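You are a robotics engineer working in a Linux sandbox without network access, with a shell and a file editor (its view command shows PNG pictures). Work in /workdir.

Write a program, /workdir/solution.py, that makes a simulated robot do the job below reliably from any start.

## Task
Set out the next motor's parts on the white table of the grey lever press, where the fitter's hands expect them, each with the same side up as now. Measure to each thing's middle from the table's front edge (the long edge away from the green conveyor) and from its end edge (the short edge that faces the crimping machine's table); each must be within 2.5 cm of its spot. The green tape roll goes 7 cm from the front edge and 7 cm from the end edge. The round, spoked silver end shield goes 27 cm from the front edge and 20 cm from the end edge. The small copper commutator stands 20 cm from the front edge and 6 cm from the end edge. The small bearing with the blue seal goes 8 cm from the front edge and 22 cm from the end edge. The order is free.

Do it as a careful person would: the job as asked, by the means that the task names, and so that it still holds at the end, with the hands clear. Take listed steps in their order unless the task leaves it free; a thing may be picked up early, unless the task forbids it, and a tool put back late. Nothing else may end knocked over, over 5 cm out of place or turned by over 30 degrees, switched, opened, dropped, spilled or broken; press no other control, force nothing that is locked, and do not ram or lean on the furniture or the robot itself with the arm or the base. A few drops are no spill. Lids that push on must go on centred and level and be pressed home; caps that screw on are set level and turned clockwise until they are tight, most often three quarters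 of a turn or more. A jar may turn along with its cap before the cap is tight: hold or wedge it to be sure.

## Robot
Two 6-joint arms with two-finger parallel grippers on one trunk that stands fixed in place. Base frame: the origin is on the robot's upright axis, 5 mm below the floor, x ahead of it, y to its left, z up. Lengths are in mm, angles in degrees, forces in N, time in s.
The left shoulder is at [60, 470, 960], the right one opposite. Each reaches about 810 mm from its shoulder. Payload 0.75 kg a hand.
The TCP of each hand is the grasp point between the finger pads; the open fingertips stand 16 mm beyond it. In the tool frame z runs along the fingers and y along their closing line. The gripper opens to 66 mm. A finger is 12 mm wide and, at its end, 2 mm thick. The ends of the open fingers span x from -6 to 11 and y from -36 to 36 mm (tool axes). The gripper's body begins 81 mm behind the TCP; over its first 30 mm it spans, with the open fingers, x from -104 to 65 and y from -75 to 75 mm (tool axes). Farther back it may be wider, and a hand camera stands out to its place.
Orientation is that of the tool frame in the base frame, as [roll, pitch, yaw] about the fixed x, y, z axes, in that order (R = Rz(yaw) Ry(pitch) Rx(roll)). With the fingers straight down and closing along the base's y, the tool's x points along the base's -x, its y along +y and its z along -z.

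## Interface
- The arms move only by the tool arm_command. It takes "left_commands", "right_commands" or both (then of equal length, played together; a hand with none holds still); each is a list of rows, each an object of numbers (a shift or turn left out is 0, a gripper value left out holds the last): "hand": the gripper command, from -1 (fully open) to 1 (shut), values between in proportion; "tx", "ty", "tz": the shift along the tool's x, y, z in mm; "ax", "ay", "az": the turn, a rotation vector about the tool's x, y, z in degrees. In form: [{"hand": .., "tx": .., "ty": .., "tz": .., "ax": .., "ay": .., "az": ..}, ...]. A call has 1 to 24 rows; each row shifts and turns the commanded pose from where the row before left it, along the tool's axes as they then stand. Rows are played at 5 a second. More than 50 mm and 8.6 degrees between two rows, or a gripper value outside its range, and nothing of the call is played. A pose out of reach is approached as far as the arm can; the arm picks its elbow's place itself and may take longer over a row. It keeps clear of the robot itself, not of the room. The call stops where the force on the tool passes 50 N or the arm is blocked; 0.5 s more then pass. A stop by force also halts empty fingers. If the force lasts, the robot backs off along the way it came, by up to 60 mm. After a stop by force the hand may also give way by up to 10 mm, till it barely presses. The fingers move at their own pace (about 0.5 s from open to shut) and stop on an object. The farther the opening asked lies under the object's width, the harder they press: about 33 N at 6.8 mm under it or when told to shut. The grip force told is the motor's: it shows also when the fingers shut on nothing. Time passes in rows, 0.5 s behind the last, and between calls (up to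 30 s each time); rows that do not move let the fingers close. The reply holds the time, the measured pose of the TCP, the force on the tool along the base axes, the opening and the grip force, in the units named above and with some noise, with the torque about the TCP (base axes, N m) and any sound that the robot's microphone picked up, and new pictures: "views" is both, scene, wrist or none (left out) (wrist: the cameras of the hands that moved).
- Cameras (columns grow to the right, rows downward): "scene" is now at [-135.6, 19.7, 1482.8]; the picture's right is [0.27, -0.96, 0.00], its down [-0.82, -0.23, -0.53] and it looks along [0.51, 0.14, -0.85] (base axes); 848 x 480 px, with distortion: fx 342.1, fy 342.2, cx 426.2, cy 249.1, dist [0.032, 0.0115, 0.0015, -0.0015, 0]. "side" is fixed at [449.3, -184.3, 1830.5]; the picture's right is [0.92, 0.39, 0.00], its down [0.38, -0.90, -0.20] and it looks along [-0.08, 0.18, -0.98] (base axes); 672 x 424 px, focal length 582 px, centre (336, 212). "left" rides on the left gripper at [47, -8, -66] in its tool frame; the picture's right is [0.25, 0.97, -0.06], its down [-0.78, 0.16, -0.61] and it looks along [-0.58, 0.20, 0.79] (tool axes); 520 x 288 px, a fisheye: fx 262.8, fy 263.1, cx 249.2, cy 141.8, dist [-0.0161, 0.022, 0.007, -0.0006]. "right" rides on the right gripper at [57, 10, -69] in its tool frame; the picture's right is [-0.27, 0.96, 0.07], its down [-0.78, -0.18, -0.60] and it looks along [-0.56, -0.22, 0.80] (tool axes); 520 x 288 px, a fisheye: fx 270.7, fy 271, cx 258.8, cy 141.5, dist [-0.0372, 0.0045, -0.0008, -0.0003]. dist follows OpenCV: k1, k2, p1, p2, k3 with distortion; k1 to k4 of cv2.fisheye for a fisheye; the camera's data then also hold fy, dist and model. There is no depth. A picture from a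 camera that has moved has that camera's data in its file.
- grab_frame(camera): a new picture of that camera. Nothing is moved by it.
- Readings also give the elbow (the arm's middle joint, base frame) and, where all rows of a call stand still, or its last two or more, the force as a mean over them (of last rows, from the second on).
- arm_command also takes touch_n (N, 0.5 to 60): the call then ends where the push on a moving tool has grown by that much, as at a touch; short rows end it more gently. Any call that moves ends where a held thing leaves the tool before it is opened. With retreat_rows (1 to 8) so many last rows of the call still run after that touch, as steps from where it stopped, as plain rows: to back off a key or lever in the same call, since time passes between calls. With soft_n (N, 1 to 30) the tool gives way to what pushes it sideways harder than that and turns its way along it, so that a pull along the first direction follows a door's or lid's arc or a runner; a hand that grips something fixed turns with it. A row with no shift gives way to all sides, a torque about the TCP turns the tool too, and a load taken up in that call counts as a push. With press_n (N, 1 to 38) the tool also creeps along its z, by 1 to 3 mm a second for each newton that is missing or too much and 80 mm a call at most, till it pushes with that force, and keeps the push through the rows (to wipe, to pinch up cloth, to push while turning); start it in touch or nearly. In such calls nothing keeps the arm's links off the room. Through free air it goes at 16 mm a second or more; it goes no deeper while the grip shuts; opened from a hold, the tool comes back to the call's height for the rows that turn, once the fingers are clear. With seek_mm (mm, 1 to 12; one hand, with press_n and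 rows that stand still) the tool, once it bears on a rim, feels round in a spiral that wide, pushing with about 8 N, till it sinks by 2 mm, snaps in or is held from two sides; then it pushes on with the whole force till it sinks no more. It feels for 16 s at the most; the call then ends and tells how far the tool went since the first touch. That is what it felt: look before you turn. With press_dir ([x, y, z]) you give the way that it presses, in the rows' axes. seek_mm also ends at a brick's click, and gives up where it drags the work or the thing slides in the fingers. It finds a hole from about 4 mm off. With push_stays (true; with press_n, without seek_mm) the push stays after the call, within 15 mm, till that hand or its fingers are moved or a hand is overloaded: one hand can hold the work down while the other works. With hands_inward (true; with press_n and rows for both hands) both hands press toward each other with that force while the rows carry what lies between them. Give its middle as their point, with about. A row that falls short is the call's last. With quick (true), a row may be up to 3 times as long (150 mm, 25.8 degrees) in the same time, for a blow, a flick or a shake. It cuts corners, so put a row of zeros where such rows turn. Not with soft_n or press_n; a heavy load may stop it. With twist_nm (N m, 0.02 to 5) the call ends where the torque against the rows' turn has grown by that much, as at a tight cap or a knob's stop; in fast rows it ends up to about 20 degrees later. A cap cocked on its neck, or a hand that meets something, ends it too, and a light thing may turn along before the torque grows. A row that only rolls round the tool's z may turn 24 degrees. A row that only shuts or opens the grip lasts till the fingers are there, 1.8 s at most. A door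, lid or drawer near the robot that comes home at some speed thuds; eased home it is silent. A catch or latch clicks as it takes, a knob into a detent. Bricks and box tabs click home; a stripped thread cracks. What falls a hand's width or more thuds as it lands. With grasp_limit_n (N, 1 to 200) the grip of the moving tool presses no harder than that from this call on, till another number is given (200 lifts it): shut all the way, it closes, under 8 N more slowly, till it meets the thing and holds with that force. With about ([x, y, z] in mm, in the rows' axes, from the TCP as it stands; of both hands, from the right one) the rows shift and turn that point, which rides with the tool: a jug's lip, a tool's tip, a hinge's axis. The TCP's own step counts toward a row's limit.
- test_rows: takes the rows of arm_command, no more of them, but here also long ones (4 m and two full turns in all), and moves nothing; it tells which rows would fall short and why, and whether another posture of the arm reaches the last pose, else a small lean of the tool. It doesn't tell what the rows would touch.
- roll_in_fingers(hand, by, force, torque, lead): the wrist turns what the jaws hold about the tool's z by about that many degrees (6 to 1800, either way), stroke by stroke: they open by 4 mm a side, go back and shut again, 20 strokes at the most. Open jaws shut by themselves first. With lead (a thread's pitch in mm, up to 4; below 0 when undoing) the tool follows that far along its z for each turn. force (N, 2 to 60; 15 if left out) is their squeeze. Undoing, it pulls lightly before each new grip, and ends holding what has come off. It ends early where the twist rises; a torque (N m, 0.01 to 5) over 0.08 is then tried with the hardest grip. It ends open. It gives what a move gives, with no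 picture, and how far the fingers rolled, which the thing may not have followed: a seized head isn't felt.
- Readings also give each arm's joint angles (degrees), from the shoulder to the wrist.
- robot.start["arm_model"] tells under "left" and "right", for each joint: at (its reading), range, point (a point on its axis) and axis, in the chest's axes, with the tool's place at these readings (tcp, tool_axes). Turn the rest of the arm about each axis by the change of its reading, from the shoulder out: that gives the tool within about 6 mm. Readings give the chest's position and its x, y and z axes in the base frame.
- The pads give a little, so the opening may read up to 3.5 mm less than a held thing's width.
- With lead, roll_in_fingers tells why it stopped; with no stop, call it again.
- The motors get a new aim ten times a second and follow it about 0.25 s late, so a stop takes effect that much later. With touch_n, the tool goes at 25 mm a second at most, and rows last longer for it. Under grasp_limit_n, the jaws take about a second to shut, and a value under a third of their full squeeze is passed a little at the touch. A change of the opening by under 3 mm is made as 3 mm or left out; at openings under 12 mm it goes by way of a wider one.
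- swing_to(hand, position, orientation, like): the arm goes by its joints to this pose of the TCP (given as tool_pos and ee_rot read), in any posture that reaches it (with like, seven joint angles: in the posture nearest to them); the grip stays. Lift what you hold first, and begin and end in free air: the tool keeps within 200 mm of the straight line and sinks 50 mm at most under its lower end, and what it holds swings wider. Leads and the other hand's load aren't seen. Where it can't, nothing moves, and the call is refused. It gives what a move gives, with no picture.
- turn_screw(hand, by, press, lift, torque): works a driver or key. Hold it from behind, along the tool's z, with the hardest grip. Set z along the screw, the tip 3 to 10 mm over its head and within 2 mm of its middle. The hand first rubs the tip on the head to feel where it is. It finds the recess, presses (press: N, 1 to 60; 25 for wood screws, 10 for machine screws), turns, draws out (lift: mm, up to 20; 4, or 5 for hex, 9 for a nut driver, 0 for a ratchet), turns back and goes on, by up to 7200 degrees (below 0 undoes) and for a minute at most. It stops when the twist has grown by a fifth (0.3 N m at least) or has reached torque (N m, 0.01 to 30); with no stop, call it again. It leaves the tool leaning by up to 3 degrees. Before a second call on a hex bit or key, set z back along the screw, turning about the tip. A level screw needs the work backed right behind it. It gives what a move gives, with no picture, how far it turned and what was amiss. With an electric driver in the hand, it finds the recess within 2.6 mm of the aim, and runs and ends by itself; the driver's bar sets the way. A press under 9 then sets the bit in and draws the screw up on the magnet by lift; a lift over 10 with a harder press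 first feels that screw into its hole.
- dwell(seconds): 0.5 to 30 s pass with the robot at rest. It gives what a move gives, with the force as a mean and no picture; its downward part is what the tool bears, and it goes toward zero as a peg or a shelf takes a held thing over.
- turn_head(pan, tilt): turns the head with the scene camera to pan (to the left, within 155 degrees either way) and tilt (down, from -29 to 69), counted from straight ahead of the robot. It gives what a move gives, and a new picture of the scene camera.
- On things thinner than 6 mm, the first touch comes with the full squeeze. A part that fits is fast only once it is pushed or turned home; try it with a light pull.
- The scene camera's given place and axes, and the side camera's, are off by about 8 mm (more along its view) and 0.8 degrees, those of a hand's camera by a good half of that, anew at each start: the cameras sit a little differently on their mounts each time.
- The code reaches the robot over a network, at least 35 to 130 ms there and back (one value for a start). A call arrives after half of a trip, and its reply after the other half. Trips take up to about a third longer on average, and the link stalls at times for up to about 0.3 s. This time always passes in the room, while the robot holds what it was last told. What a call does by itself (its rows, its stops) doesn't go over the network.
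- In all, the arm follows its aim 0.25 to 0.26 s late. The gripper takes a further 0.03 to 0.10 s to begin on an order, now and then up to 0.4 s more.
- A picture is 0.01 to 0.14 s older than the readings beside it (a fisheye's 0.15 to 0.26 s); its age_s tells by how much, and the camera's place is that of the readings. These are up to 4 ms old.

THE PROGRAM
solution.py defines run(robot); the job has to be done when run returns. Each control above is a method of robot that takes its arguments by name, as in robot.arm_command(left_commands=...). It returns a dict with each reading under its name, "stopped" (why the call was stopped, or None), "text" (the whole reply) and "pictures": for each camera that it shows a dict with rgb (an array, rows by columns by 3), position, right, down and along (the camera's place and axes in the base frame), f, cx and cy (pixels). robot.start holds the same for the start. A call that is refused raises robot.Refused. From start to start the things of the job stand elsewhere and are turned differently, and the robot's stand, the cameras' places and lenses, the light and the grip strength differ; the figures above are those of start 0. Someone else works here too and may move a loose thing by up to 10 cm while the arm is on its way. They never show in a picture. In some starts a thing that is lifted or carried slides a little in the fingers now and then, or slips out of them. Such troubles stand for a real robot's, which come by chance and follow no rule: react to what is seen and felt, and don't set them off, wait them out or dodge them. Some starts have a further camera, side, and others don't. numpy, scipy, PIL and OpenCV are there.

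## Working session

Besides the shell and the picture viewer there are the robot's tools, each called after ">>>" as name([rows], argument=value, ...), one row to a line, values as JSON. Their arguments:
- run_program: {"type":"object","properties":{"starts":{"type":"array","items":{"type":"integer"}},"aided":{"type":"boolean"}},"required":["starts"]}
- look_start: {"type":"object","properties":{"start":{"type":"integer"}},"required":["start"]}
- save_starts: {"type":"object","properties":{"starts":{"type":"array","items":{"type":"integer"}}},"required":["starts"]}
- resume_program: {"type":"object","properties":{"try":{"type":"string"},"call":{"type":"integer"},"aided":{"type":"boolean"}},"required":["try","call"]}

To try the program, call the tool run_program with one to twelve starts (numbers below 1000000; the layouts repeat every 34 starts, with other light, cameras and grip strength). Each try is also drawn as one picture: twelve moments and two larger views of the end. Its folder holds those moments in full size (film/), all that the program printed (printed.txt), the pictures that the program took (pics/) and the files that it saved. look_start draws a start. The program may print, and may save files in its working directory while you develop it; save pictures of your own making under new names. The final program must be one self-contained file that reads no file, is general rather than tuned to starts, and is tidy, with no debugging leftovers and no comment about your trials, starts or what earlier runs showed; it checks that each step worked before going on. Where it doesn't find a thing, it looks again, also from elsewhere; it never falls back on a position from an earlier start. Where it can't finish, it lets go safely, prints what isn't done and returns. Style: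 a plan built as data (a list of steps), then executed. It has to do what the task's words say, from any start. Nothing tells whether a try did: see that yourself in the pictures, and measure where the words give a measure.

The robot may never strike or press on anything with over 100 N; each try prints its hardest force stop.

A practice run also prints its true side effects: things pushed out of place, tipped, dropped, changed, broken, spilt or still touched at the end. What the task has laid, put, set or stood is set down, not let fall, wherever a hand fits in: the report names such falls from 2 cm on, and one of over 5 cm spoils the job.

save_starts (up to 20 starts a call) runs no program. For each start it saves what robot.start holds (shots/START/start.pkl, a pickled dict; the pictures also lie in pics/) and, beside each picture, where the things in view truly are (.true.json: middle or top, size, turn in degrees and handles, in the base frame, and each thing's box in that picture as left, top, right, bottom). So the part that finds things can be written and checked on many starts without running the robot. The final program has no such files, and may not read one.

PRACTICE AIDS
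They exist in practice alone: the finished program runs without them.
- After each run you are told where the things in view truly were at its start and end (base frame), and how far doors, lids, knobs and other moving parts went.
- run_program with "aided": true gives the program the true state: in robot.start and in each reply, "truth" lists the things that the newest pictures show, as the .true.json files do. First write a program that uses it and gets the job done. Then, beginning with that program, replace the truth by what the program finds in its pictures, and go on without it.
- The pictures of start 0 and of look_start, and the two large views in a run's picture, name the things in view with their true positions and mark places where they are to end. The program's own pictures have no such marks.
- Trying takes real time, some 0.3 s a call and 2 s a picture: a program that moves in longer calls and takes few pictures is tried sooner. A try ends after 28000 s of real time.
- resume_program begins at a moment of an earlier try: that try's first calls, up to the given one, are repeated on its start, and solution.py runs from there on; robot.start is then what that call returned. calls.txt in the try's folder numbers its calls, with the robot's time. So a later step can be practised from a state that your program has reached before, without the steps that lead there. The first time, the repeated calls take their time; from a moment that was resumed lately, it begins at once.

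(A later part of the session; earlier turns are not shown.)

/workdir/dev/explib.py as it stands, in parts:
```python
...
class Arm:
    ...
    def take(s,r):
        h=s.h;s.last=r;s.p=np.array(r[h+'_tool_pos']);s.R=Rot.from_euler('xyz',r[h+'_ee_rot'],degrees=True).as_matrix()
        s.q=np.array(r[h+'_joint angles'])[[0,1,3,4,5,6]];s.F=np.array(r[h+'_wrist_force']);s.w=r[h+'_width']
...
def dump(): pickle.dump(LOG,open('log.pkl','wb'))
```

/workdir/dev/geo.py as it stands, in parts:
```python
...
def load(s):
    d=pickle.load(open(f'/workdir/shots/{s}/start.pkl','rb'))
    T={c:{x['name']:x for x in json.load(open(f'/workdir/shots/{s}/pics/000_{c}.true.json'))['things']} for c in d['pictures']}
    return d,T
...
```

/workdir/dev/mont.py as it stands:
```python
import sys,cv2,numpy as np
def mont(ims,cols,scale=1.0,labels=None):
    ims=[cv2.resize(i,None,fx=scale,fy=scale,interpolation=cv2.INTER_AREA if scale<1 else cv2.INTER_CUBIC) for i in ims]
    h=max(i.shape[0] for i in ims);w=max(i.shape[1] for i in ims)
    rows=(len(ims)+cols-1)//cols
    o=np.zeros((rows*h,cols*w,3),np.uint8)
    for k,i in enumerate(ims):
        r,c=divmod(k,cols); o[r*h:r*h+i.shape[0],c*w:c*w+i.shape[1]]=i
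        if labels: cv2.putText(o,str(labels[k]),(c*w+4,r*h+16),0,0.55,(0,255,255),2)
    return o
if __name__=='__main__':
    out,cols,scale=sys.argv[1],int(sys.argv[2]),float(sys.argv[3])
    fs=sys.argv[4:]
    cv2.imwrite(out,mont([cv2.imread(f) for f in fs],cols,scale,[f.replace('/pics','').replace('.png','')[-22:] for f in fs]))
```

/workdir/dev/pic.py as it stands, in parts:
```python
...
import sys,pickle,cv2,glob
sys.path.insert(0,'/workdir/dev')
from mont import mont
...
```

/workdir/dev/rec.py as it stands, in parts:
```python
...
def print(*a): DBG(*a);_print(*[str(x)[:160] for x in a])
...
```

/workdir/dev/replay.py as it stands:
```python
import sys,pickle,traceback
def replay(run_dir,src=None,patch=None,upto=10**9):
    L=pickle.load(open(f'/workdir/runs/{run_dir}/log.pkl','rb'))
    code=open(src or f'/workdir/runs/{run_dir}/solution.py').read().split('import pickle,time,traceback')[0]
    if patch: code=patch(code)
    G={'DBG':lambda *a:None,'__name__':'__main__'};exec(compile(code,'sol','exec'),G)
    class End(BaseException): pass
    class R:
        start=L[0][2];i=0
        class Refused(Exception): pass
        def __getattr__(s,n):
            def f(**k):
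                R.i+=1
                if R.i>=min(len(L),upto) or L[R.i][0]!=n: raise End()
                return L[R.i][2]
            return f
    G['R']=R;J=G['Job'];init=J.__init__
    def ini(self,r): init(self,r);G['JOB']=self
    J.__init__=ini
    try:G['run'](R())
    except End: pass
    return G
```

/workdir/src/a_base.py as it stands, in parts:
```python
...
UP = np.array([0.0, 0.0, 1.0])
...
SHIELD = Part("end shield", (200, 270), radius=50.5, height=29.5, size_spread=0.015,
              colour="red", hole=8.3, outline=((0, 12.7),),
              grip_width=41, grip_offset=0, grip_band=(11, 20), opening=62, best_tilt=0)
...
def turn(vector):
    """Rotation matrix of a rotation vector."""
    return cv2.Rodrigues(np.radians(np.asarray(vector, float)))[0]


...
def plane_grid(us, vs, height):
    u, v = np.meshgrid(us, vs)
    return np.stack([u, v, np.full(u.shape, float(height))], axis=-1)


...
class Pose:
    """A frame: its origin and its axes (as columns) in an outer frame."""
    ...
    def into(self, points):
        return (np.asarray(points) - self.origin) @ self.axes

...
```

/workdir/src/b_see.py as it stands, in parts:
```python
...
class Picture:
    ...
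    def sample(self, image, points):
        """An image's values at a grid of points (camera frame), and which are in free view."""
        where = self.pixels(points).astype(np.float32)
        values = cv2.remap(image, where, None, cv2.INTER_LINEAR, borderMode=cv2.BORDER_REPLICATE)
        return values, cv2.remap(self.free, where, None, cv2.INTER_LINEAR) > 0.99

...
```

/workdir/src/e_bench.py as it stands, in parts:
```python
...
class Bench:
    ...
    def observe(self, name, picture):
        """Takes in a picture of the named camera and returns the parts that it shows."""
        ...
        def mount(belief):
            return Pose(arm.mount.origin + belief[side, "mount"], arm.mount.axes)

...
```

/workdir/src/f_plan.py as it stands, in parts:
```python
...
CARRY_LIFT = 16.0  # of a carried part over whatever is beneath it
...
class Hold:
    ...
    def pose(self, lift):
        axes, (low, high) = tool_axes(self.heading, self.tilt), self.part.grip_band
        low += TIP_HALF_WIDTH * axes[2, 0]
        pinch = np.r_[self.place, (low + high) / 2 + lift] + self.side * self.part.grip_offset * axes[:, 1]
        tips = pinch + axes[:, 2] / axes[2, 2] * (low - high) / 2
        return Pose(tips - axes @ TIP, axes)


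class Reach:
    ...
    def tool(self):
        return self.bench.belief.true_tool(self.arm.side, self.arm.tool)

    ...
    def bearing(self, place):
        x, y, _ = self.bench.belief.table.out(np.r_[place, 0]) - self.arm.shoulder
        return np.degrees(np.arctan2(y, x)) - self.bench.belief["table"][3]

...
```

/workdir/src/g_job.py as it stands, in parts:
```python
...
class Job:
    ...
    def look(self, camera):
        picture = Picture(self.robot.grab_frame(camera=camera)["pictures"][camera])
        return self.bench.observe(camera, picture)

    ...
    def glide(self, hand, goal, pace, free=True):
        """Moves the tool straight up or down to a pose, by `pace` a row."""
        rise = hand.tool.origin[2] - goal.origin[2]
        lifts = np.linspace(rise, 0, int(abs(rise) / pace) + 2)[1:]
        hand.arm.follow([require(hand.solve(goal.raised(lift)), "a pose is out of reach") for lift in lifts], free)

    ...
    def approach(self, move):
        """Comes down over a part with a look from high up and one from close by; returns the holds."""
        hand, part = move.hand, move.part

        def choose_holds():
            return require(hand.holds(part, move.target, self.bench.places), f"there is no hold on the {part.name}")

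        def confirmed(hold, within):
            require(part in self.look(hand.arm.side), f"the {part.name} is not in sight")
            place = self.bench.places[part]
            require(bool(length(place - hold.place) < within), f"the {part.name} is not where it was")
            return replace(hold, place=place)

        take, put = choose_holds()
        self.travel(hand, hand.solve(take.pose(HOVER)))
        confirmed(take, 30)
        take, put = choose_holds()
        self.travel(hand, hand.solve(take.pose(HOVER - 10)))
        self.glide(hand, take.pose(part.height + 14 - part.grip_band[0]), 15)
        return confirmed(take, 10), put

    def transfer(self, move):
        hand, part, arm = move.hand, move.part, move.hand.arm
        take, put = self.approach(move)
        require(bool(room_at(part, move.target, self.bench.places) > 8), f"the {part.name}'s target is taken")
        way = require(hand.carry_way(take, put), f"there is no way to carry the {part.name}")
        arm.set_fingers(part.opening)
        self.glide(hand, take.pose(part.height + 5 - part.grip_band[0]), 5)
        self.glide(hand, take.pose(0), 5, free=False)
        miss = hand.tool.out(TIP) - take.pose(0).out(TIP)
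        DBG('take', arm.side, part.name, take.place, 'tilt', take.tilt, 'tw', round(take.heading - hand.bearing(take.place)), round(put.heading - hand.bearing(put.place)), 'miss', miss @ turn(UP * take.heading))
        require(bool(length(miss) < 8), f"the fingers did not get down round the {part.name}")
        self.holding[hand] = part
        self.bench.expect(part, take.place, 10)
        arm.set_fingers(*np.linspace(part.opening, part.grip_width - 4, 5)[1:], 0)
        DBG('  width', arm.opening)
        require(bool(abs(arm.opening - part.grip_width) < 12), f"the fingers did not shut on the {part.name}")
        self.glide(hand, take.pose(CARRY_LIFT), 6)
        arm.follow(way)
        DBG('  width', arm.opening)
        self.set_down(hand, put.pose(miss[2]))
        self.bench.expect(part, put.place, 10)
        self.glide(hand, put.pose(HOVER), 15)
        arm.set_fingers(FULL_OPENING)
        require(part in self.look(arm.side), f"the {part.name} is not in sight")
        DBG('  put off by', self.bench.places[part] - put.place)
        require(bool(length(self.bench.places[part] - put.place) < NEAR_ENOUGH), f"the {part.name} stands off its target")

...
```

```bash
cd /workdir; cat > dev/score.py <<'EOF'
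# stdin lines: start tablex tabley yaw  tape(x y) shield(x y) comm(x y) bearing(x y)
import sys,numpy as np
G=np.array([(70,70),(200,270),(60,200),(220,80)])
for l in sys.stdin:
    a=np.array(l.split(),float)
    if not len(a): continue
    y=np.radians(a[3]);R=np.array([[np.cos(y),-np.sin(y)],[np.sin(y),np.cos(y)]])
    e=(a[4:].reshape(4,2)-a[1:3])@R+[180,200]-G
    print(int(a[0]),np.linalg.norm(e,axis=1).round(1),e.round().astype(int).tolist())
EOF
python3 dev/score.py <<'EOF'
2 539 32 -40 371 6 607 73 454 111 494 -87
3 506 -60 -51 334 -59 575 -32 436 36 442 -163
4 515 -16 -50 348 -15 584 17 439 79 455 -123
6 550 69 -46 379 57 616 106 472 155 495 -44
7 564 75 -40 397 44 625 112 471 148 523 -44
8 429 351 -5 308 221 458 424 310 365 458 230
9 531 104 -38 364 72 594 146 443 177 490 -20
10 542 -5 -46 376 -18 612 29 462 80 490 -116
11 568 42 -43 399 23 634 81 489 116 522 -72
12 371 382 -2 262 254 401 454 259 384 411 261
13 521 -62 -50 350 -59 595 -29 450 31 460 -167
14 426 -348 -86 288 -240 502 -362 421 -225 319 -397
EOF
for s in 2 3 6 10 11 12; do echo == $s; grep -B5 -A3 'Planning' runs/009_start$s/dbg.txt | cut -c1-150; done
```

```text
2 [2.9 7.7 7.2 2. ] [[-2, 2], [6, 5], [4, 6], [2, 0]]
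3 [3.2 2.1 6.2 5.4] [[1, -3], [2, 1], [1, 6], [0, 5]]
4 [3.3 4.2 3.3 6.3] [[2, 3], [-1, 4], [-2, 3], [3, 5]]
6 [1.4 3.3 5.4 3.6] [[0, -1], [-1, 3], [4, 4], [3, 2]]
7 [2.3 3.8 4.3 5.7] [[2, -1], [3, -2], [2, -4], [5, 2]]
8 [10.1  5.8  3.6  2.1] [[1, -10], [3, 5], [0, 4], [-1, 2]]
9 [2.7 4.2 6.6 5. ] [[-2, 2], [4, 2], [6, 3], [4, -3]]
10 [4.3 5.8 3.6 6.6] [[4, 2], [4, 4], [3, 1], [4, 5]]
11 [ 1.1  3.9 11.8  6.7] [[-1, 1], [2, 4], [12, 0], [4, 5]]
12 [5.8 8.1 8.2 4.2] [[6, -2], [7, 3], [8, -2], [4, 0]]
13 [2.4 8.2 6.2 5.9] [[-2, 1], [2, 8], [3, 5], [1, 6]]
14 [7.4 4.9 4.7 9.9] [[-7, 0], [-1, 5], [-3, 4], [1, 10]]
== 2
[67]    depth 6 0.8 [3.8 1.2 1. ]
[73]    see left e[204.4 272.7]x0.999 b[110.6 224.4]x1.003 T [272.   -3.4 785.7 -40.9] err [-0.5  1.  -0.8 -2.  -1.4 -0.7] m [-4.9  2.5  5.6]
[73]   put off by [4.4 2.7]
[75]    see left c[ 62.8 202.7]x0.989 b[110.8 223.9]x1.003 T [272.3  -3.8 785.9 -40.9] err [-0.8  2.4 -1.1 -0.4 -1.5 -0.9] m [-4.9  2.5  5.7]
[78]    see left c[ 62.7 202.3]x0.990 T [272.   -4.3 786.2 -40.9] err [ 0.7  3.2 -1.5 -1.1 -1.3 -0.8] m [-4.9  2.5  5.7]
[78] Planning anew: the blue-sealed bearing is not in sight
[81]    see scene t[67.5 68.3]x1.041 c[ 62.8 202.4]x0.990 e[203.7 273.5]x0.998 b[ 98.3 136.4]x1.003 T [271.7  -4.3 786.  -40.9]
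[81] PLAN [('r', 'b', [220.0, 80.0])] 0.3
[83]    see right c[ 62.6 202.3]x0.989 b[ 97.6 136.9]x1.003 T [272.   -3.3 785.  -40.9] err [ 0.  -2.   1.7  2.9  0.8  1.8] m [-3.3 -2.4 -8.8]
== 3
[54]   put off by [0.2 3. ]
[56]    see right c[ 60.1 203.1]x1.070 e[320.2  80.3]x0.998 b[100.7 134.2]x1.001 T [241.4 -43.6 779.8 -51.2] err [ 1.3  0.5 -0.6  0.2 -0.5  1. ] m [-4
[59]    see right e[320.4  80.4]x0.998 T [241.2 -43.7 779.7 -51.3] err [ 1.4  1.2 -0.3  0.2 -0.6  1. ] m [-4.5 -2.8  4.8]
[62] take right end shield [320.4  80.4] tilt 25 tw 8 8 miss [0.5 0.5 1.4]
[63]   width 41.6
[65] Planning anew: the right arm stopped: stopped in row 5 (right hand): the held thing left the tool; the commanded pose is now the measured one
[69]    see scene t[70.3 63.4]x1.072 c[ 60.1 203.6]x1.072 e[318.4  81.9]x0.998 b[100.9 134.5]x1.002 T [241.  -44.  779.6 -51.3]
[69] PLAN [('r', 'e', [200.0, 270.0]), ('r', 'b', [220.0, 80.0])] 0.7
[71]    see right e[318.2  81.4]x0.999 b[100.9 134.5]x1.002 T [241.  -43.9 779.5 -51.3] err [ 1.7  0.9 -0.1  0.1 -0.8  0.9] m [-4.6 -2.8  4.9]
== 6
[6] PLAN [('l', 't', [70.0, 70.0]), ('l', 'c', [60.0, 200.0]), ('r', 'e', [190.0, 70.0]), ('l', 'e', [200.0, 270.0]), ('l', 'b', [220.0, 80.0])] 1.7
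[8]    see left e[299.  138.8]x1.000 b[206.3 174.2]x1.001 T [282.3  54.4 771.  -45.1] err [ 1.5 -0.1  0.4 -0.9  1.8 -0.5] m [-2.6  2.7  5.8]
[10]    see left c[161.3  68.1]x1.042 b[204.6 173.8]x1.002 T [284.1  55.2 770.2 -45.2] err [ 1.2 -1.3  0.6 -1.   2.  -0.4] m [-2.7  2.8  5.9]
[12]    see left t[ 44.1 263. ]x0.970 T [284.3  57.3 770.1 -45.2] err [ 1.2 -1.8  0.3 -0.9  1.9  0.2] m [-2.7  2.7  5.9]
[15]    see left  T [284.1  58.  770.1 -45.2] err [ 1.4 -1.7  0.2 -0.7  1.4  0. ] m [-2.7  2.7  5.9]
[15] Planning anew: the tape roll is not in sight
[18]    see scene t[ 99.5 238.2]x0.966 c[161.7  67.4]x1.036 e[297.9 137.4]x1.001 b[205.3 173. ]x1.002 T [283.9  58.2 770.1 -45.3]
[18] PLAN [('l', 't', [70.0, 70.0]), ('l', 'c', [60.0, 200.0]), ('r', 'e', [190.0, 70.0]), ('l', 'e', [200.0, 270.0]), ('l', 'b', [220.0, 80.0])] 1.6
[20]    see left t[ 99.5 239. ]x0.964 T [284.4  58.5 770.2 -45.3] err [ 1.1 -1.6  0.1 -0.7  1.9  0.4] m [-2.7  2.7  5.9]
== 10
[6] PLAN [('l', 't', [70.0, 70.0]), ('l', 'c', [60.0, 200.0]), ('r', 'e', [190.0, 130.0]), ('l', 'e', [200.0, 270.0]), ('l', 'b', [130.0, 150.0]), ('r
[8]    see left t[ 50. 227.]x1.010 c[165.7  70.3]x1.008 e[231.3 181.5]x0.999 b[122.2 220.6]x0.998 T [279.2  -5.6 781.8 -46.1] err [ 1.8 -0.3  0.2  2.8
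[10]    see left c[161.5  71. ]x1.026 T [279.2  -8.1 781.2 -46. ] err [ 2.1 -0.8  0.6  2.  -0.1  1. ] m [-5.6  1.3 -2.6]
[12]    see left t[ 45.7 226.5]x1.025 T [278.8 -10.1 781.7 -45.8] err [ 2.8  0.2  0.4  2.5 -0.1 -0.4] m [-5.5  1.3 -2.6]
[15]    see left  T [279.3 -11.  781.2 -45.9] err [ 2.   0.7  0.7  2.3  0.2 -0.2] m [-5.6  1.3 -2.6]
[15] Planning anew: the tape roll is not in sight
[18]    see scene t[ 81.8 140.2]x1.030 c[161.9  71.7]x1.027 e[228.7 183.2]x1.000 b[119.  222.5]x0.999 T [278.9  -9.9 780.4 -46. ]
[18] PLAN [('l', 't', [70.0, 70.0]), ('l', 'c', [60.0, 200.0]), ('r', 'e', [190.0, 130.0]), ('l', 'e', [200.0, 270.0]), ('l', 'b', [150.0, 150.0]), ('
[20]    see left t[ 80.1 140. ]x1.042 b[118.6 222. ]x1.000 T [279.1  -9.3 779.2 -46. ] err [ 2.8  0.2  1.1  3.4 -0.2 -0.3] m [-5.6  1.3 -2.6]
== 11
[70]    depth 9 -3.2 [ 0.5  2.7 -3.3]
[76]    see right t[67.1 69.7]x0.935 e[190.3  74.4]x1.005 b[145.3 150.1]x1.003 T [302.1  23.5 775.6 -42.6] err [ 2.8 -2.  -0.5  2.7 -0.9  2.5] m [1.1 
[76]   put off by [0.3 4.4]
[79]    see left t[67.1 69.7]x0.936 e[190.5  74.4]x1.003 T [302.   23.5 775.4 -42.6] err [-2.4  1.4 -0.2 -0.1  1.3  2.1] m [-2.1 -1.2  4.7]
[82]    see left  T [302.1  23.6 775.4 -42.6] err [-2.8  0.9  0.3 -0.3  1.4  2.1] m [-2.1 -1.2  4.7]
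[82] Planning anew: the end shield is not in sight
[85]    see scene t[67.2 69.5]x0.935 c[ 70.3 198.6]x1.029 e[286.1  78.4]x1.003 b[145.2 149.9]x1.003 T [302.6  25.  775.7 -42.8]
[85] PLAN [('r', 'e', [190.0, 70.0]), ('l', 'e', [200.0, 270.0]), ('r', 'b', [220.0, 80.0])] 0.7
[87]    see right t[67.1 69.5]x0.935 c[ 70.2 198.6]x1.029 e[285.7  77.8]x1.003 b[145.2 149.9]x1.003 T [302.7  24.9 775.6 -42.8] err [ 1.  -1.8  0.4  3
== 12
[49]   put off by [ 5.6 -1.2]
[51]    see left e[251.2  91.9]x1.000 T [185.9 185.6 775.4  -2. ] err [-0.2  0.8 -0.7 -1.1  0.4 -3.7] m [-0.9  0.5  3.4]
[54]    see left e[251.2  91.7]x1.002 T [186.2 185.9 775.5  -1.9] err [-0.4 -0.2 -0.5 -1.1  0.  -3.6] m [-0.9  0.5  3.4]
[57] take left end shield [251.2  91.7] tilt 0 tw 180 150 miss [-0.9 -0.7 -0.3]
[58]   width 42.2
[59] Planning anew: the left arm stopped: stopped in row 5 (left hand): the held thing left the tool; the commanded pose is now the measured one
[61]    depth 3 0.0 [ 0.8  0.  -0.5]
[68]    see scene t[72.6 69.3]x0.994 c[ 65.5 198.4]x1.045 e[251.2  91.9]x1.002 b[116.7 148.3]x0.998 T [186.3 186.  775.4  -1.9]
[68] PLAN [('l', 'e', [200.0, 270.0]), ('l', 'b', [220.0, 80.0])] 0.7
```

```bash
cd /workdir; cat > dev/stats.py <<'EOF'
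import sys,glob,re,numpy as np,pickle
np.set_printoptions(suppress=True,linewidth=200,precision=1)
rows=[]
num=lambda s:np.array(s.split(),float)
for d in sorted(sum((glob.glob(f'/workdir/runs/{a}') for a in sys.argv[1:]),[])):
    cur=None
    for l in open(d+'/dbg.txt'):
        m=re.match(r'\[(\d+)\] take (\w+) (\w).*tilt (\d+) tw (\S+) (\S+) miss \[(.*?)\]',l)
        if m: cur=dict(run=d.split('/')[-1],i=int(m[1]),arm=m[2],p=m[3],tilt=int(m[4]),miss=num(m[7]),w=[],depth=0,off=None);rows.append(cur)
        elif 'width' in l: cur['w'].append(float(l.split()[2]))
        elif 'depth' in l: cur['depth']=int(l.split()[2]);cur['z']=num(re.findall(r'\[(.*?)\]',l)[-1])[2]
        elif 'put off' in l: cur['off']=num(re.findall(r'\[(.*?)\]',l)[-1])
    L=pickle.load(open(d+'/log.pkl','rb'))
    F=[(np.linalg.norm(o[h+'_wrist_force']),i,o[h+'_wrist_force']) for i,(n,k,o) in enumerate(L) for h in('left','right') if h+'_wrist_force' in o]
    if max(F)[0]>35: print(d.split('/')[-1],'max force',max(F)[1:],'side' in L[0][2]['pictures'])
for p in 'tceb':
    R=[r for r in rows if r['p']==p];M=np.array([r['miss'] for r in R]);W=np.array([r['w'][0] for r in R if r['w']]);O=np.array([np.linalg.norm(r['off']) for r in R if r['off'] is not None]);Z=np.array([r['z'] for r in R if 'z' in r])
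    print(p,len(R),'miss',M.mean(0),M.std(0),abs(M).max(0),'w',W.min(),W.max(),'off',O.mean().round(1),O.max().round(1),'z',Z.min(),Z.max())
for r in rows:
    if np.linalg.norm(r['miss'])>4.5 or len(r['w'])<2 or abs(r['w'][0]-r['w'][1])>.6 or r['off'] is None or np.linalg.norm(r['off'])>8 or r['depth']>9 or (r['p']=='e' and r['w'][0]<39): print(*r.values())
EOF
python3 dev/stats.py '008*' '009*'
```

```text
008_start0 max force (114, [28.1, 24.5, -7.2]) True
008_start1 max force (33, [-25.1, 26.7, -4.6]) True
009_start10 max force (93, [33.1, -23.7, -9.2]) True
009_start11 max force (34, [24.1, -30.7, -0.3]) True
009_start13 max force (33, [20.3, -33.6, 2.0]) True
009_start2 max force (86, [-21.2, -28.8, -4.0]) True
009_start3 max force (13, [27.7, -23.7, -0.7]) True
009_start4 max force (13, [25.5, 30.0, 2.4]) True
009_start6 max force (65, [-28.6, -20.8, -4.6]) True
009_start7 max force (54, [23.8, 29.5, 5.9]) True
009_start9 max force (62, [29.7, -26.7, -0.7]) True
t 14 miss [-0.1 -0.1  0.8] [0.9 1.  1.3] [1.4 1.8 3.4] w 12.2 17.9 off 3.7 10.2 z -4.5 5.0
c 14 miss [-0.3  0.3  0. ] [1.  0.9 1.2] [2.  2.  2.3] w 24.6 28.8 off 3.8 10.5 z -4.9 9.4
e 22 miss [0.3 0.2 1.6] [0.9 0.9 2. ] [2.2 3.3 7.1] w 41.0 42.4 off 2.9 8.6 z -3.3 7.1
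b 16 miss [-0.  -0.3  2. ] [0.6 0.6 0.9] [1.3 1.6 3.7] w 29.9 30.8 off 2.6 5.9 z -2.8 1.9
008_start0 72 right e 20 [2.2 3.3 3.1] [41.0, 41.0] 3 [2.5 1.1] 0.2
009_start11 39 left c 30 [-2.   2.  -2.3] [26.6, 26.3] 3 [10.5 -0.9] 9.4
009_start11 63 right e 20 [1.3 0.4 7.1] [42.2, 42.2] 9 [0.3 4.4] -3.3
009_start12 57 left e 0 [-0.9 -0.7 -0.3] [42.2] 3 None -0.5
009_start12 76 left e 0 [-1.1  0.5  0.5] [42.2, 42.2] 9 [7.9 3.3] -2.0
009_start2 61 left e 30 [0.5 0.2 4.5] [42.2, 42.2] 6 [4.4 2.7] 1.0
009_start3 18 left t 25 [-0.8 -0.8 -0.9] [17.9, 16.0] 3 [ 0.5 -6.3] 5.0
009_start3 62 right e 25 [0.5 0.5 1.4] [41.6] 0 None
009_start8 18 left t 0 [-0.5 -0.8 -0.3] [14.6, 14.6] 3 [ -0.2 -10.2] -0.1
009_start9 67 left e 34 [ 0.6 -0.1  5.7] [42.4, 42.4] 6 [2.3 1.1] -0.2
```

```bash
cd /workdir; cat > dev/t12.py <<'EOF'
import sys,glob,pickle,re;sys.path.insert(0,'/workdir/dev')
from replay import *
from mont import mont
import numpy as np,cv2
out=[]
def p(c):
    c=c.replace("        return self.bench.observe(camera, picture)","        self.last=picture;return self.bench.observe(camera, picture)")
    c=c.replace("        return confirmed(take, 10), put","        take=confirmed(take, 10);B=self.bench.belief;a=hand.arm;self.shot=(self.last,hand.tool@Pose(a.mount.origin+B[a.side,'mount'],a.mount.axes));return take,put")
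    c=c.replace("        self.glide(hand, take.pose(CARRY_LIFT), 6)","""        if part is SHIELD:
            pic,cam=self.shot;sp=np.arange(-60,60,.5);g=plane_grid(sp,sp,15)@turn(UP*take.heading).T+np.r_[take.place,0]
            v,f=pic.sample(pic.rgb,cam.into(g));OUT.append((v*f[...,None],take.tilt,miss@turn(UP*take.heading),arm.opening))
        self.glide(hand, take.pose(CARRY_LIFT), 6)""")
    return c+"\nOUT=[]\n"
for d in sys.argv[2:]:
    G=replay(d,patch=p);out+=[(d,*o) for o in G['OUT']]
pickle.dump(out,open(sys.argv[1],'wb'))
EOF
(OMP_NUM_THREADS=1 python3 dev/t12.py dev/sh1.pkl 008_start0 008_start1 009_start2 009_start3 009_start4 009_start6 009_start7 >/dev/null &  OMP_NUM_THREADS=1 python3 dev/t12.py dev/sh2.pkl 009_start8 009_start9 009_start10 009_start11 009_start12 009_start13 009_start14 > /dev/null; wait)
python3 - <<'EOF'
import sys,pickle,glob;sys.path.insert(0,'/workdir/dev')
from mont import mont
import numpy as np,cv2
O=pickle.load(open('dev/sh1.pkl','rb'))+pickle.load(open('dev/sh2.pkl','rb'));O.sort(key=lambda o:-o[3][2])
ims=[]
for d,v,t,m,w in O:
    im=v.astype(np.uint8)[...,::-1].copy()
    for s in(-1,1): cv2.rectangle(im,(int(120+2*m[0]-10),int(120+2*m[1]+s*62)),(int(120+2*m[0]+10),int(120+2*m[1]+s*68)),(0,255,0),1)
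    ims.append(im)
cv2.imwrite('dev/m1.png',mont(ims,6,1,[f'{d[9:]} t{t} z{m[2]:.1f} w{w}' for d,v,t,m,w in O]))
B=[]
for f in glob.glob('runs/009*/log.pkl'):
    for n,k,o in pickle.load(open(f,'rb')):
        for h in('left','right'):
            if h+'_commands' in k: B.append((o[h+'_joint angles'][3]-11.2,np.linalg.norm(o[h+'_wrist_force'])))
B=np.array(B)
for a,b in zip((0,13,16,19,22,26,32,45),(13,16,19,22,26,32,45,180)):
    x=B[(B[:,0]>=a)&(B[:,0]<b),1];print(a,b,len(x),x.mean().round(),x.max().round())
EOF
grep -B2 -A1 'Planning' runs/009_start9/dbg.txt | cut -c1-100
```

```text
0 13 9 26.0 31.0
13 16 4 18.0 28.0
16 19 7 24.0 35.0
19 22 12 23.0 39.0
22 26 38 21.0 40.0
26 32 129 15.0 42.0
32 45 206 14.0 34.0
45 180 663 11.0 29.0
[12]    see left t[ 78.6 244.8]x0.980 T [267.7  62.2 784.7 -38.5] err [ 1.2  1.3  1.2  1.2 -0.8  0.5
[15]    see left t[ 56.8 171.9]x0.981 T [268.1  61.6 784.7 -38.6] err [ 0.6  1.4  1.2  0.9 -0.6  0.5
[15] Planning anew: the tape roll is not where it was
[18]    see scene t[ 58.3 173.2]x0.980 c[237.4  75.5]x0.996 e[288.5 156. ]x1.003 b[122.5 162.5]x1.00
```

View /workdir/dev/m1.png

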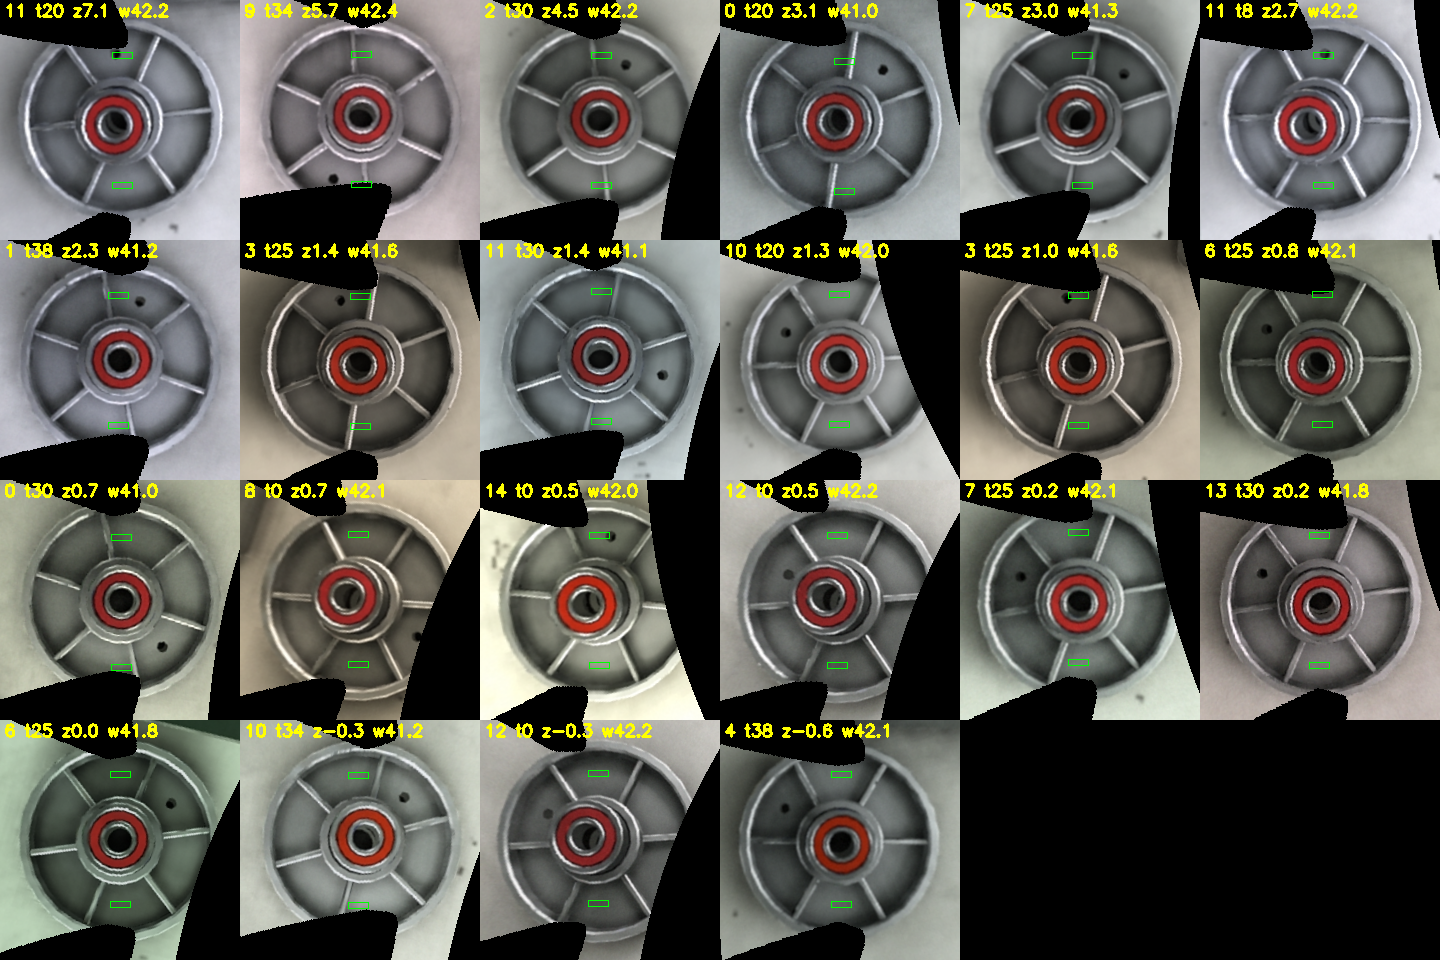

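```bash
cd /workdir; cat > dev/rd.py <<'EOF'
import sys,pickle
for a in sys.argv[1:]:
    r,i0,i1=a.split(':');L=pickle.load(open(f'/workdir/runs/{r}/log.pkl','rb'));print(r)
    for i in range(int(i0),int(i1)+1):
        n,k,o=L[i]
        for h in('left','right'):
            if h+'_commands' in k: print(i,h[0],len(k[h+'_commands']),o[h+'_joint angles'],o[h+'_tool_pos'],o[h+'_wrist_force'],o[h+'_width'],o['stopped'] or '')
EOF
python3 dev/rd.py 009_start11:58:72 009_start9:64:74 009_start2:59:68 008_start0:69:78 009_start11:38:47
```

```text
009_start11
58 r 3 [32.9, 55.4, 0.0, 38.1, 3.6, 66.4, 162.0] [598.3, -107.6, 875.9] [21.3, 16.3, 1.5] 65.9 
59 r 5 [32.9, 56.6, 0.0, 43.0, 3.5, 59.4, 161.9] [600.5, -107.3, 839.7] [6.5, 3.6, 5.2] 65.9 
61 r 2 [32.9, 57.0, 0.0, 43.6, 3.6, 58.8, 161.7] [599.2, -108.3, 831.2] [13.3, 7.0, 3.0] 62.2 
62 r 4 [32.9, 57.1, 0.0, 45.3, 4.0, 57.1, 161.0] [596.9, -108.3, 821.7] [-7.3, -3.9, 1.5] 62.2 
63 r 6 [32.9, 58.4, 0.0, 45.2, 4.1, 55.3, 160.9] [599.4, -106.7, 809.1] [3.5, 2.7, 5.1] 62.2 
64 r 6 [32.9, 58.7, 0.0, 45.3, 4.2, 55.0, 160.9] [599.3, -107.1, 806.4] [15.1, 9.3, 6.2] 42.2 
65 r 5 [32.9, 58.3, 0.0, 43.5, 4.0, 57.6, 161.2] [599.6, -106.7, 818.7] [-1.5, -0.8, -9.8] 42.2 
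66 r 15 [43.3, 44.0, 0.0, 71.8, 4.4, 44.1, 160.0] [482.3, -57.9, 816.2] [18.9, 15.2, -8.1] 42.2 
67 r 4 [43.2, 44.6, 0.0, 72.3, 5.0, 42.4, 159.4] [483.1, -56.9, 809.4] [-1.9, -0.5, 2.6] 42.2 
68 r 3 [43.1, 44.9, 0.0, 72.3, 5.0, 41.8, 159.6] [484.5, -56.4, 807.0] [-7.8, -6.8, 1.8] 42.2 
69 r 3 [43.1, 45.0, 0.0, 72.3, 5.0, 41.8, 159.6] [484.2, -56.7, 806.0] [-12.4, -11.9, 1.3] 42.2 
70 r 3 [43.1, 45.1, 0.0, 72.3, 5.0, 41.2, 159.6] [485.9, -55.5, 805.9] [-3.5, -3.9, 5.7] 42.2 
71 r 3 [43.1, 45.1, 0.0, 72.3, 5.3, 41.1, 159.5] [485.5, -54.8, 806.1] [-8.1, -6.4, 2.0] 42.2 
72 r 4 [43.2, 45.1, 0.0, 72.3, 4.8, 40.8, 159.8] [486.9, -54.7, 806.3] [-6.6, -7.0, 2.6] 62.2 
009_start9
65 l 2 [42.8, 60.7, 0.0, 38.3, -6.3, 47.4, -167.4] [582.3, 7.9, 841.7] [-1.9, 1.3, 3.7] 62.0 
66 l 4 [42.8, 61.2, 0.0, 39.3, -6.5, 46.1, -166.9] [582.4, 9.0, 831.4] [-2.6, 1.1, 4.4] 62.0 
67 l 7 [42.7, 62.0, 0.0, 41.2, -6.6, 42.8, -166.7] [582.7, 9.3, 814.7] [-2.8, 1.3, 7.9] 62.0 
68 l 6 [42.6, 62.0, 0.0, 41.3, -6.8, 42.5, -166.6] [583.6, 9.5, 814.6] [-19.5, 14.9, 5.4] 42.4 
69 l 4 [42.6, 62.0, 0.0, 39.5, -6.0, 45.6, -167.5] [581.8, 9.8, 821.3] [-1.8, 2.1, -9.6] 42.4 
70 l 16 [32.7, 42.0, 0.0, 79.6, -11.1, 25.7, -161.2] [581.6, 154.8, 818.8] [18.4, -13.9, -9.6] 42.4 
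71 l 4 [32.7, 42.5, 0.0, 79.4, -11.6, 24.7, -160.9] [584.5, 153.5, 816.7] [-11.6, 7.5, 2.9] 42.4 
72 l 3 [32.7, 42.9, 0.0, 79.1, -11.6, 24.7, -160.8] [584.9, 153.5, 814.7] [-15.5, 9.5, 3.3] 42.4 
73 l 3 [32.7, 43.0, 0.0, 79.1, -12.1, 24.1, -160.2] [586.3, 152.8, 814.6] [-5.7, 4.9, 5.1] 42.4 
74 l 3 [32.7, 43.0, 0.0, 79.1, -12.4, 24.1, -159.9] [586.7, 153.0, 814.9] [-16.5, 11.5, 1.1] 42.4 
009_start2
59 l 2 [46.2, 62.5, 0.0, 33.9, -9.3, 53.8, -166.1] [557.3, -10.7, 841.1] [-5.9, 6.6, 3.5] 62.0 
60 l 4 [46.2, 63.0, 0.0, 34.7, -9.3, 52.3, -166.1] [557.4, -11.5, 831.7] [4.4, -4.5, 5.3] 62.0 
61 l 6 [46.1, 64.2, 0.0, 35.4, -9.5, 50.0, -165.6] [558.6, -12.1, 816.8] [-12.8, 15.1, 8.4] 62.0 
62 l 6 [46.1, 64.1, 0.0, 35.7, -9.6, 49.3, -165.3] [559.5, -13.1, 817.0] [-21.2, 20.5, 5.9] 42.2 
63 l 5 [46.2, 63.9, 0.0, 34.9, -9.2, 51.2, -165.9] [557.4, -12.2, 821.2] [13.7, -15.2, -11.5] 42.2 
64 l 12 [38.8, 54.1, 0.0, 54.3, -10.7, 42.2, -163.8] [591.1, 75.0, 821.7] [23.9, -20.9, -8.5] 42.2 
65 l 4 [38.9, 54.4, 0.0, 54.2, -11.3, 41.2, -163.0] [593.3, 73.1, 820.3] [-13.3, 12.3, 3.0] 42.2 
66 l 3 [38.9, 54.6, 0.0, 54.5, -11.4, 40.4, -162.9] [593.8, 72.8, 817.6] [-15.6, 11.9, 1.9] 42.2 
67 l 3 [38.9, 55.2, 0.0, 53.3, -11.5, 40.7, -162.8] [596.1, 70.7, 817.8] [-21.0, 18.7, 0.7] 42.2 
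68 l 3 [38.9, 55.3, 0.0, 52.9, -11.6, 40.9, -162.7] [597.0, 70.2, 819.6] [-11.3, 9.8, 0.5] 42.2 
008_start0
70 r 2 [35.5, 55.9, 0.0, 42.7, 1.8, 59.9, 167.5] [587.5, -87.5, 847.9] [8.5, 5.0, 5.5] 61.9 
71 r 5 [35.3, 57.3, 0.0, 42.0, 1.8, 60.0, 167.5] [587.9, -88.7, 836.5] [-5.9, -3.9, 3.9] 61.9 
72 r 7 [35.8, 59.0, 0.0, 42.8, 1.8, 56.9, 167.9] [587.3, -83.5, 815.8] [6.1, 4.6, 6.8] 61.9 
73 r 6 [35.7, 58.7, 0.0, 43.6, 1.6, 55.7, 167.8] [589.0, -83.6, 815.3] [2.6, 1.5, 8.1] 41.0 
74 r 6 [35.6, 58.4, 0.0, 42.6, 1.8, 58.5, 167.5] [586.7, -86.7, 822.7] [-2.8, -2.3, -10.5] 41.0 
75 r 13 [44.4, 44.2, 0.0, 69.3, 2.2, 45.5, 167.5] [484.1, -47.5, 827.6] [17.7, 16.4, -6.3] 41.0 
76 r 5 [44.3, 45.1, 0.0, 69.8, 2.2, 44.2, 166.7] [484.3, -48.8, 816.5] [-1.9, 0.2, 3.5] 41.0 
77 r 3 [44.3, 45.2, 0.0, 70.0, 2.2, 43.3, 167.1] [485.6, -47.7, 816.0] [-0.4, 0.3, 3.8] 41.0 
78 r 3 [44.3, 45.2, 0.0, 69.8, 2.0, 43.4, 167.6] [486.4, -47.7, 816.4] [4.2, 3.2, 2.8] 41.0 
009_start11
38 l 3 [52.5, 62.8, 0.0, 37.2, -5.9, 51.8, -165.5] [489.7, -62.6, 816.7] [-20.4, 27.2, 1.6] 50.0 
39 l 7 [52.1, 63.8, 0.0, 39.4, -5.9, 48.8, -165.5] [490.3, -58.3, 794.4] [-2.7, 2.7, 5.3] 50.0 
40 l 6 [52.1, 64.0, 0.0, 39.7, -6.2, 48.6, -165.5] [490.7, -57.1, 791.4] [-13.1, 17.5, 3.9] 26.6 
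41 l 6 [52.3, 62.6, 0.0, 37.8, -5.8, 51.3, -165.9] [490.4, -61.7, 816.1] [12.6, -15.3, -5.8] 26.3 
42 l 20 [40.4, 32.8, 0.0, 97.5, -12.7, 22.2, -157.7] [477.5, 135.9, 810.0] [6.5, -5.9, -8.1] 26.3 
43 l 6 [40.5, 33.9, 0.0, 97.5, -14.3, 19.7, -155.7] [480.8, 131.8, 804.0] [-3.2, 3.1, 13.0] 26.3 
44 l 3 [40.6, 34.2, 0.0, 97.0, -14.3, 19.7, -155.7] [482.4, 130.7, 803.8] [-10.4, 10.3, 13.4] 26.3 
45 l 3 [40.6, 34.2, 0.0, 97.0, -14.3, 19.5, -155.8] [482.5, 129.7, 803.9] [-6.9, 7.1, 4.9] 26.3 
46 l 4 [40.7, 34.3, 0.0, 97.0, -14.3, 19.4, -155.8] [482.1, 128.4, 803.7] [-4.7, 3.6, 4.7] 50.3 
47 l 9 [40.9, 30.8, 0.0, 96.4, -12.2, 23.3, -157.9] [481.3, 127.3, 833.2] [-1.8, 1.4, -9.2] 50.3 
```

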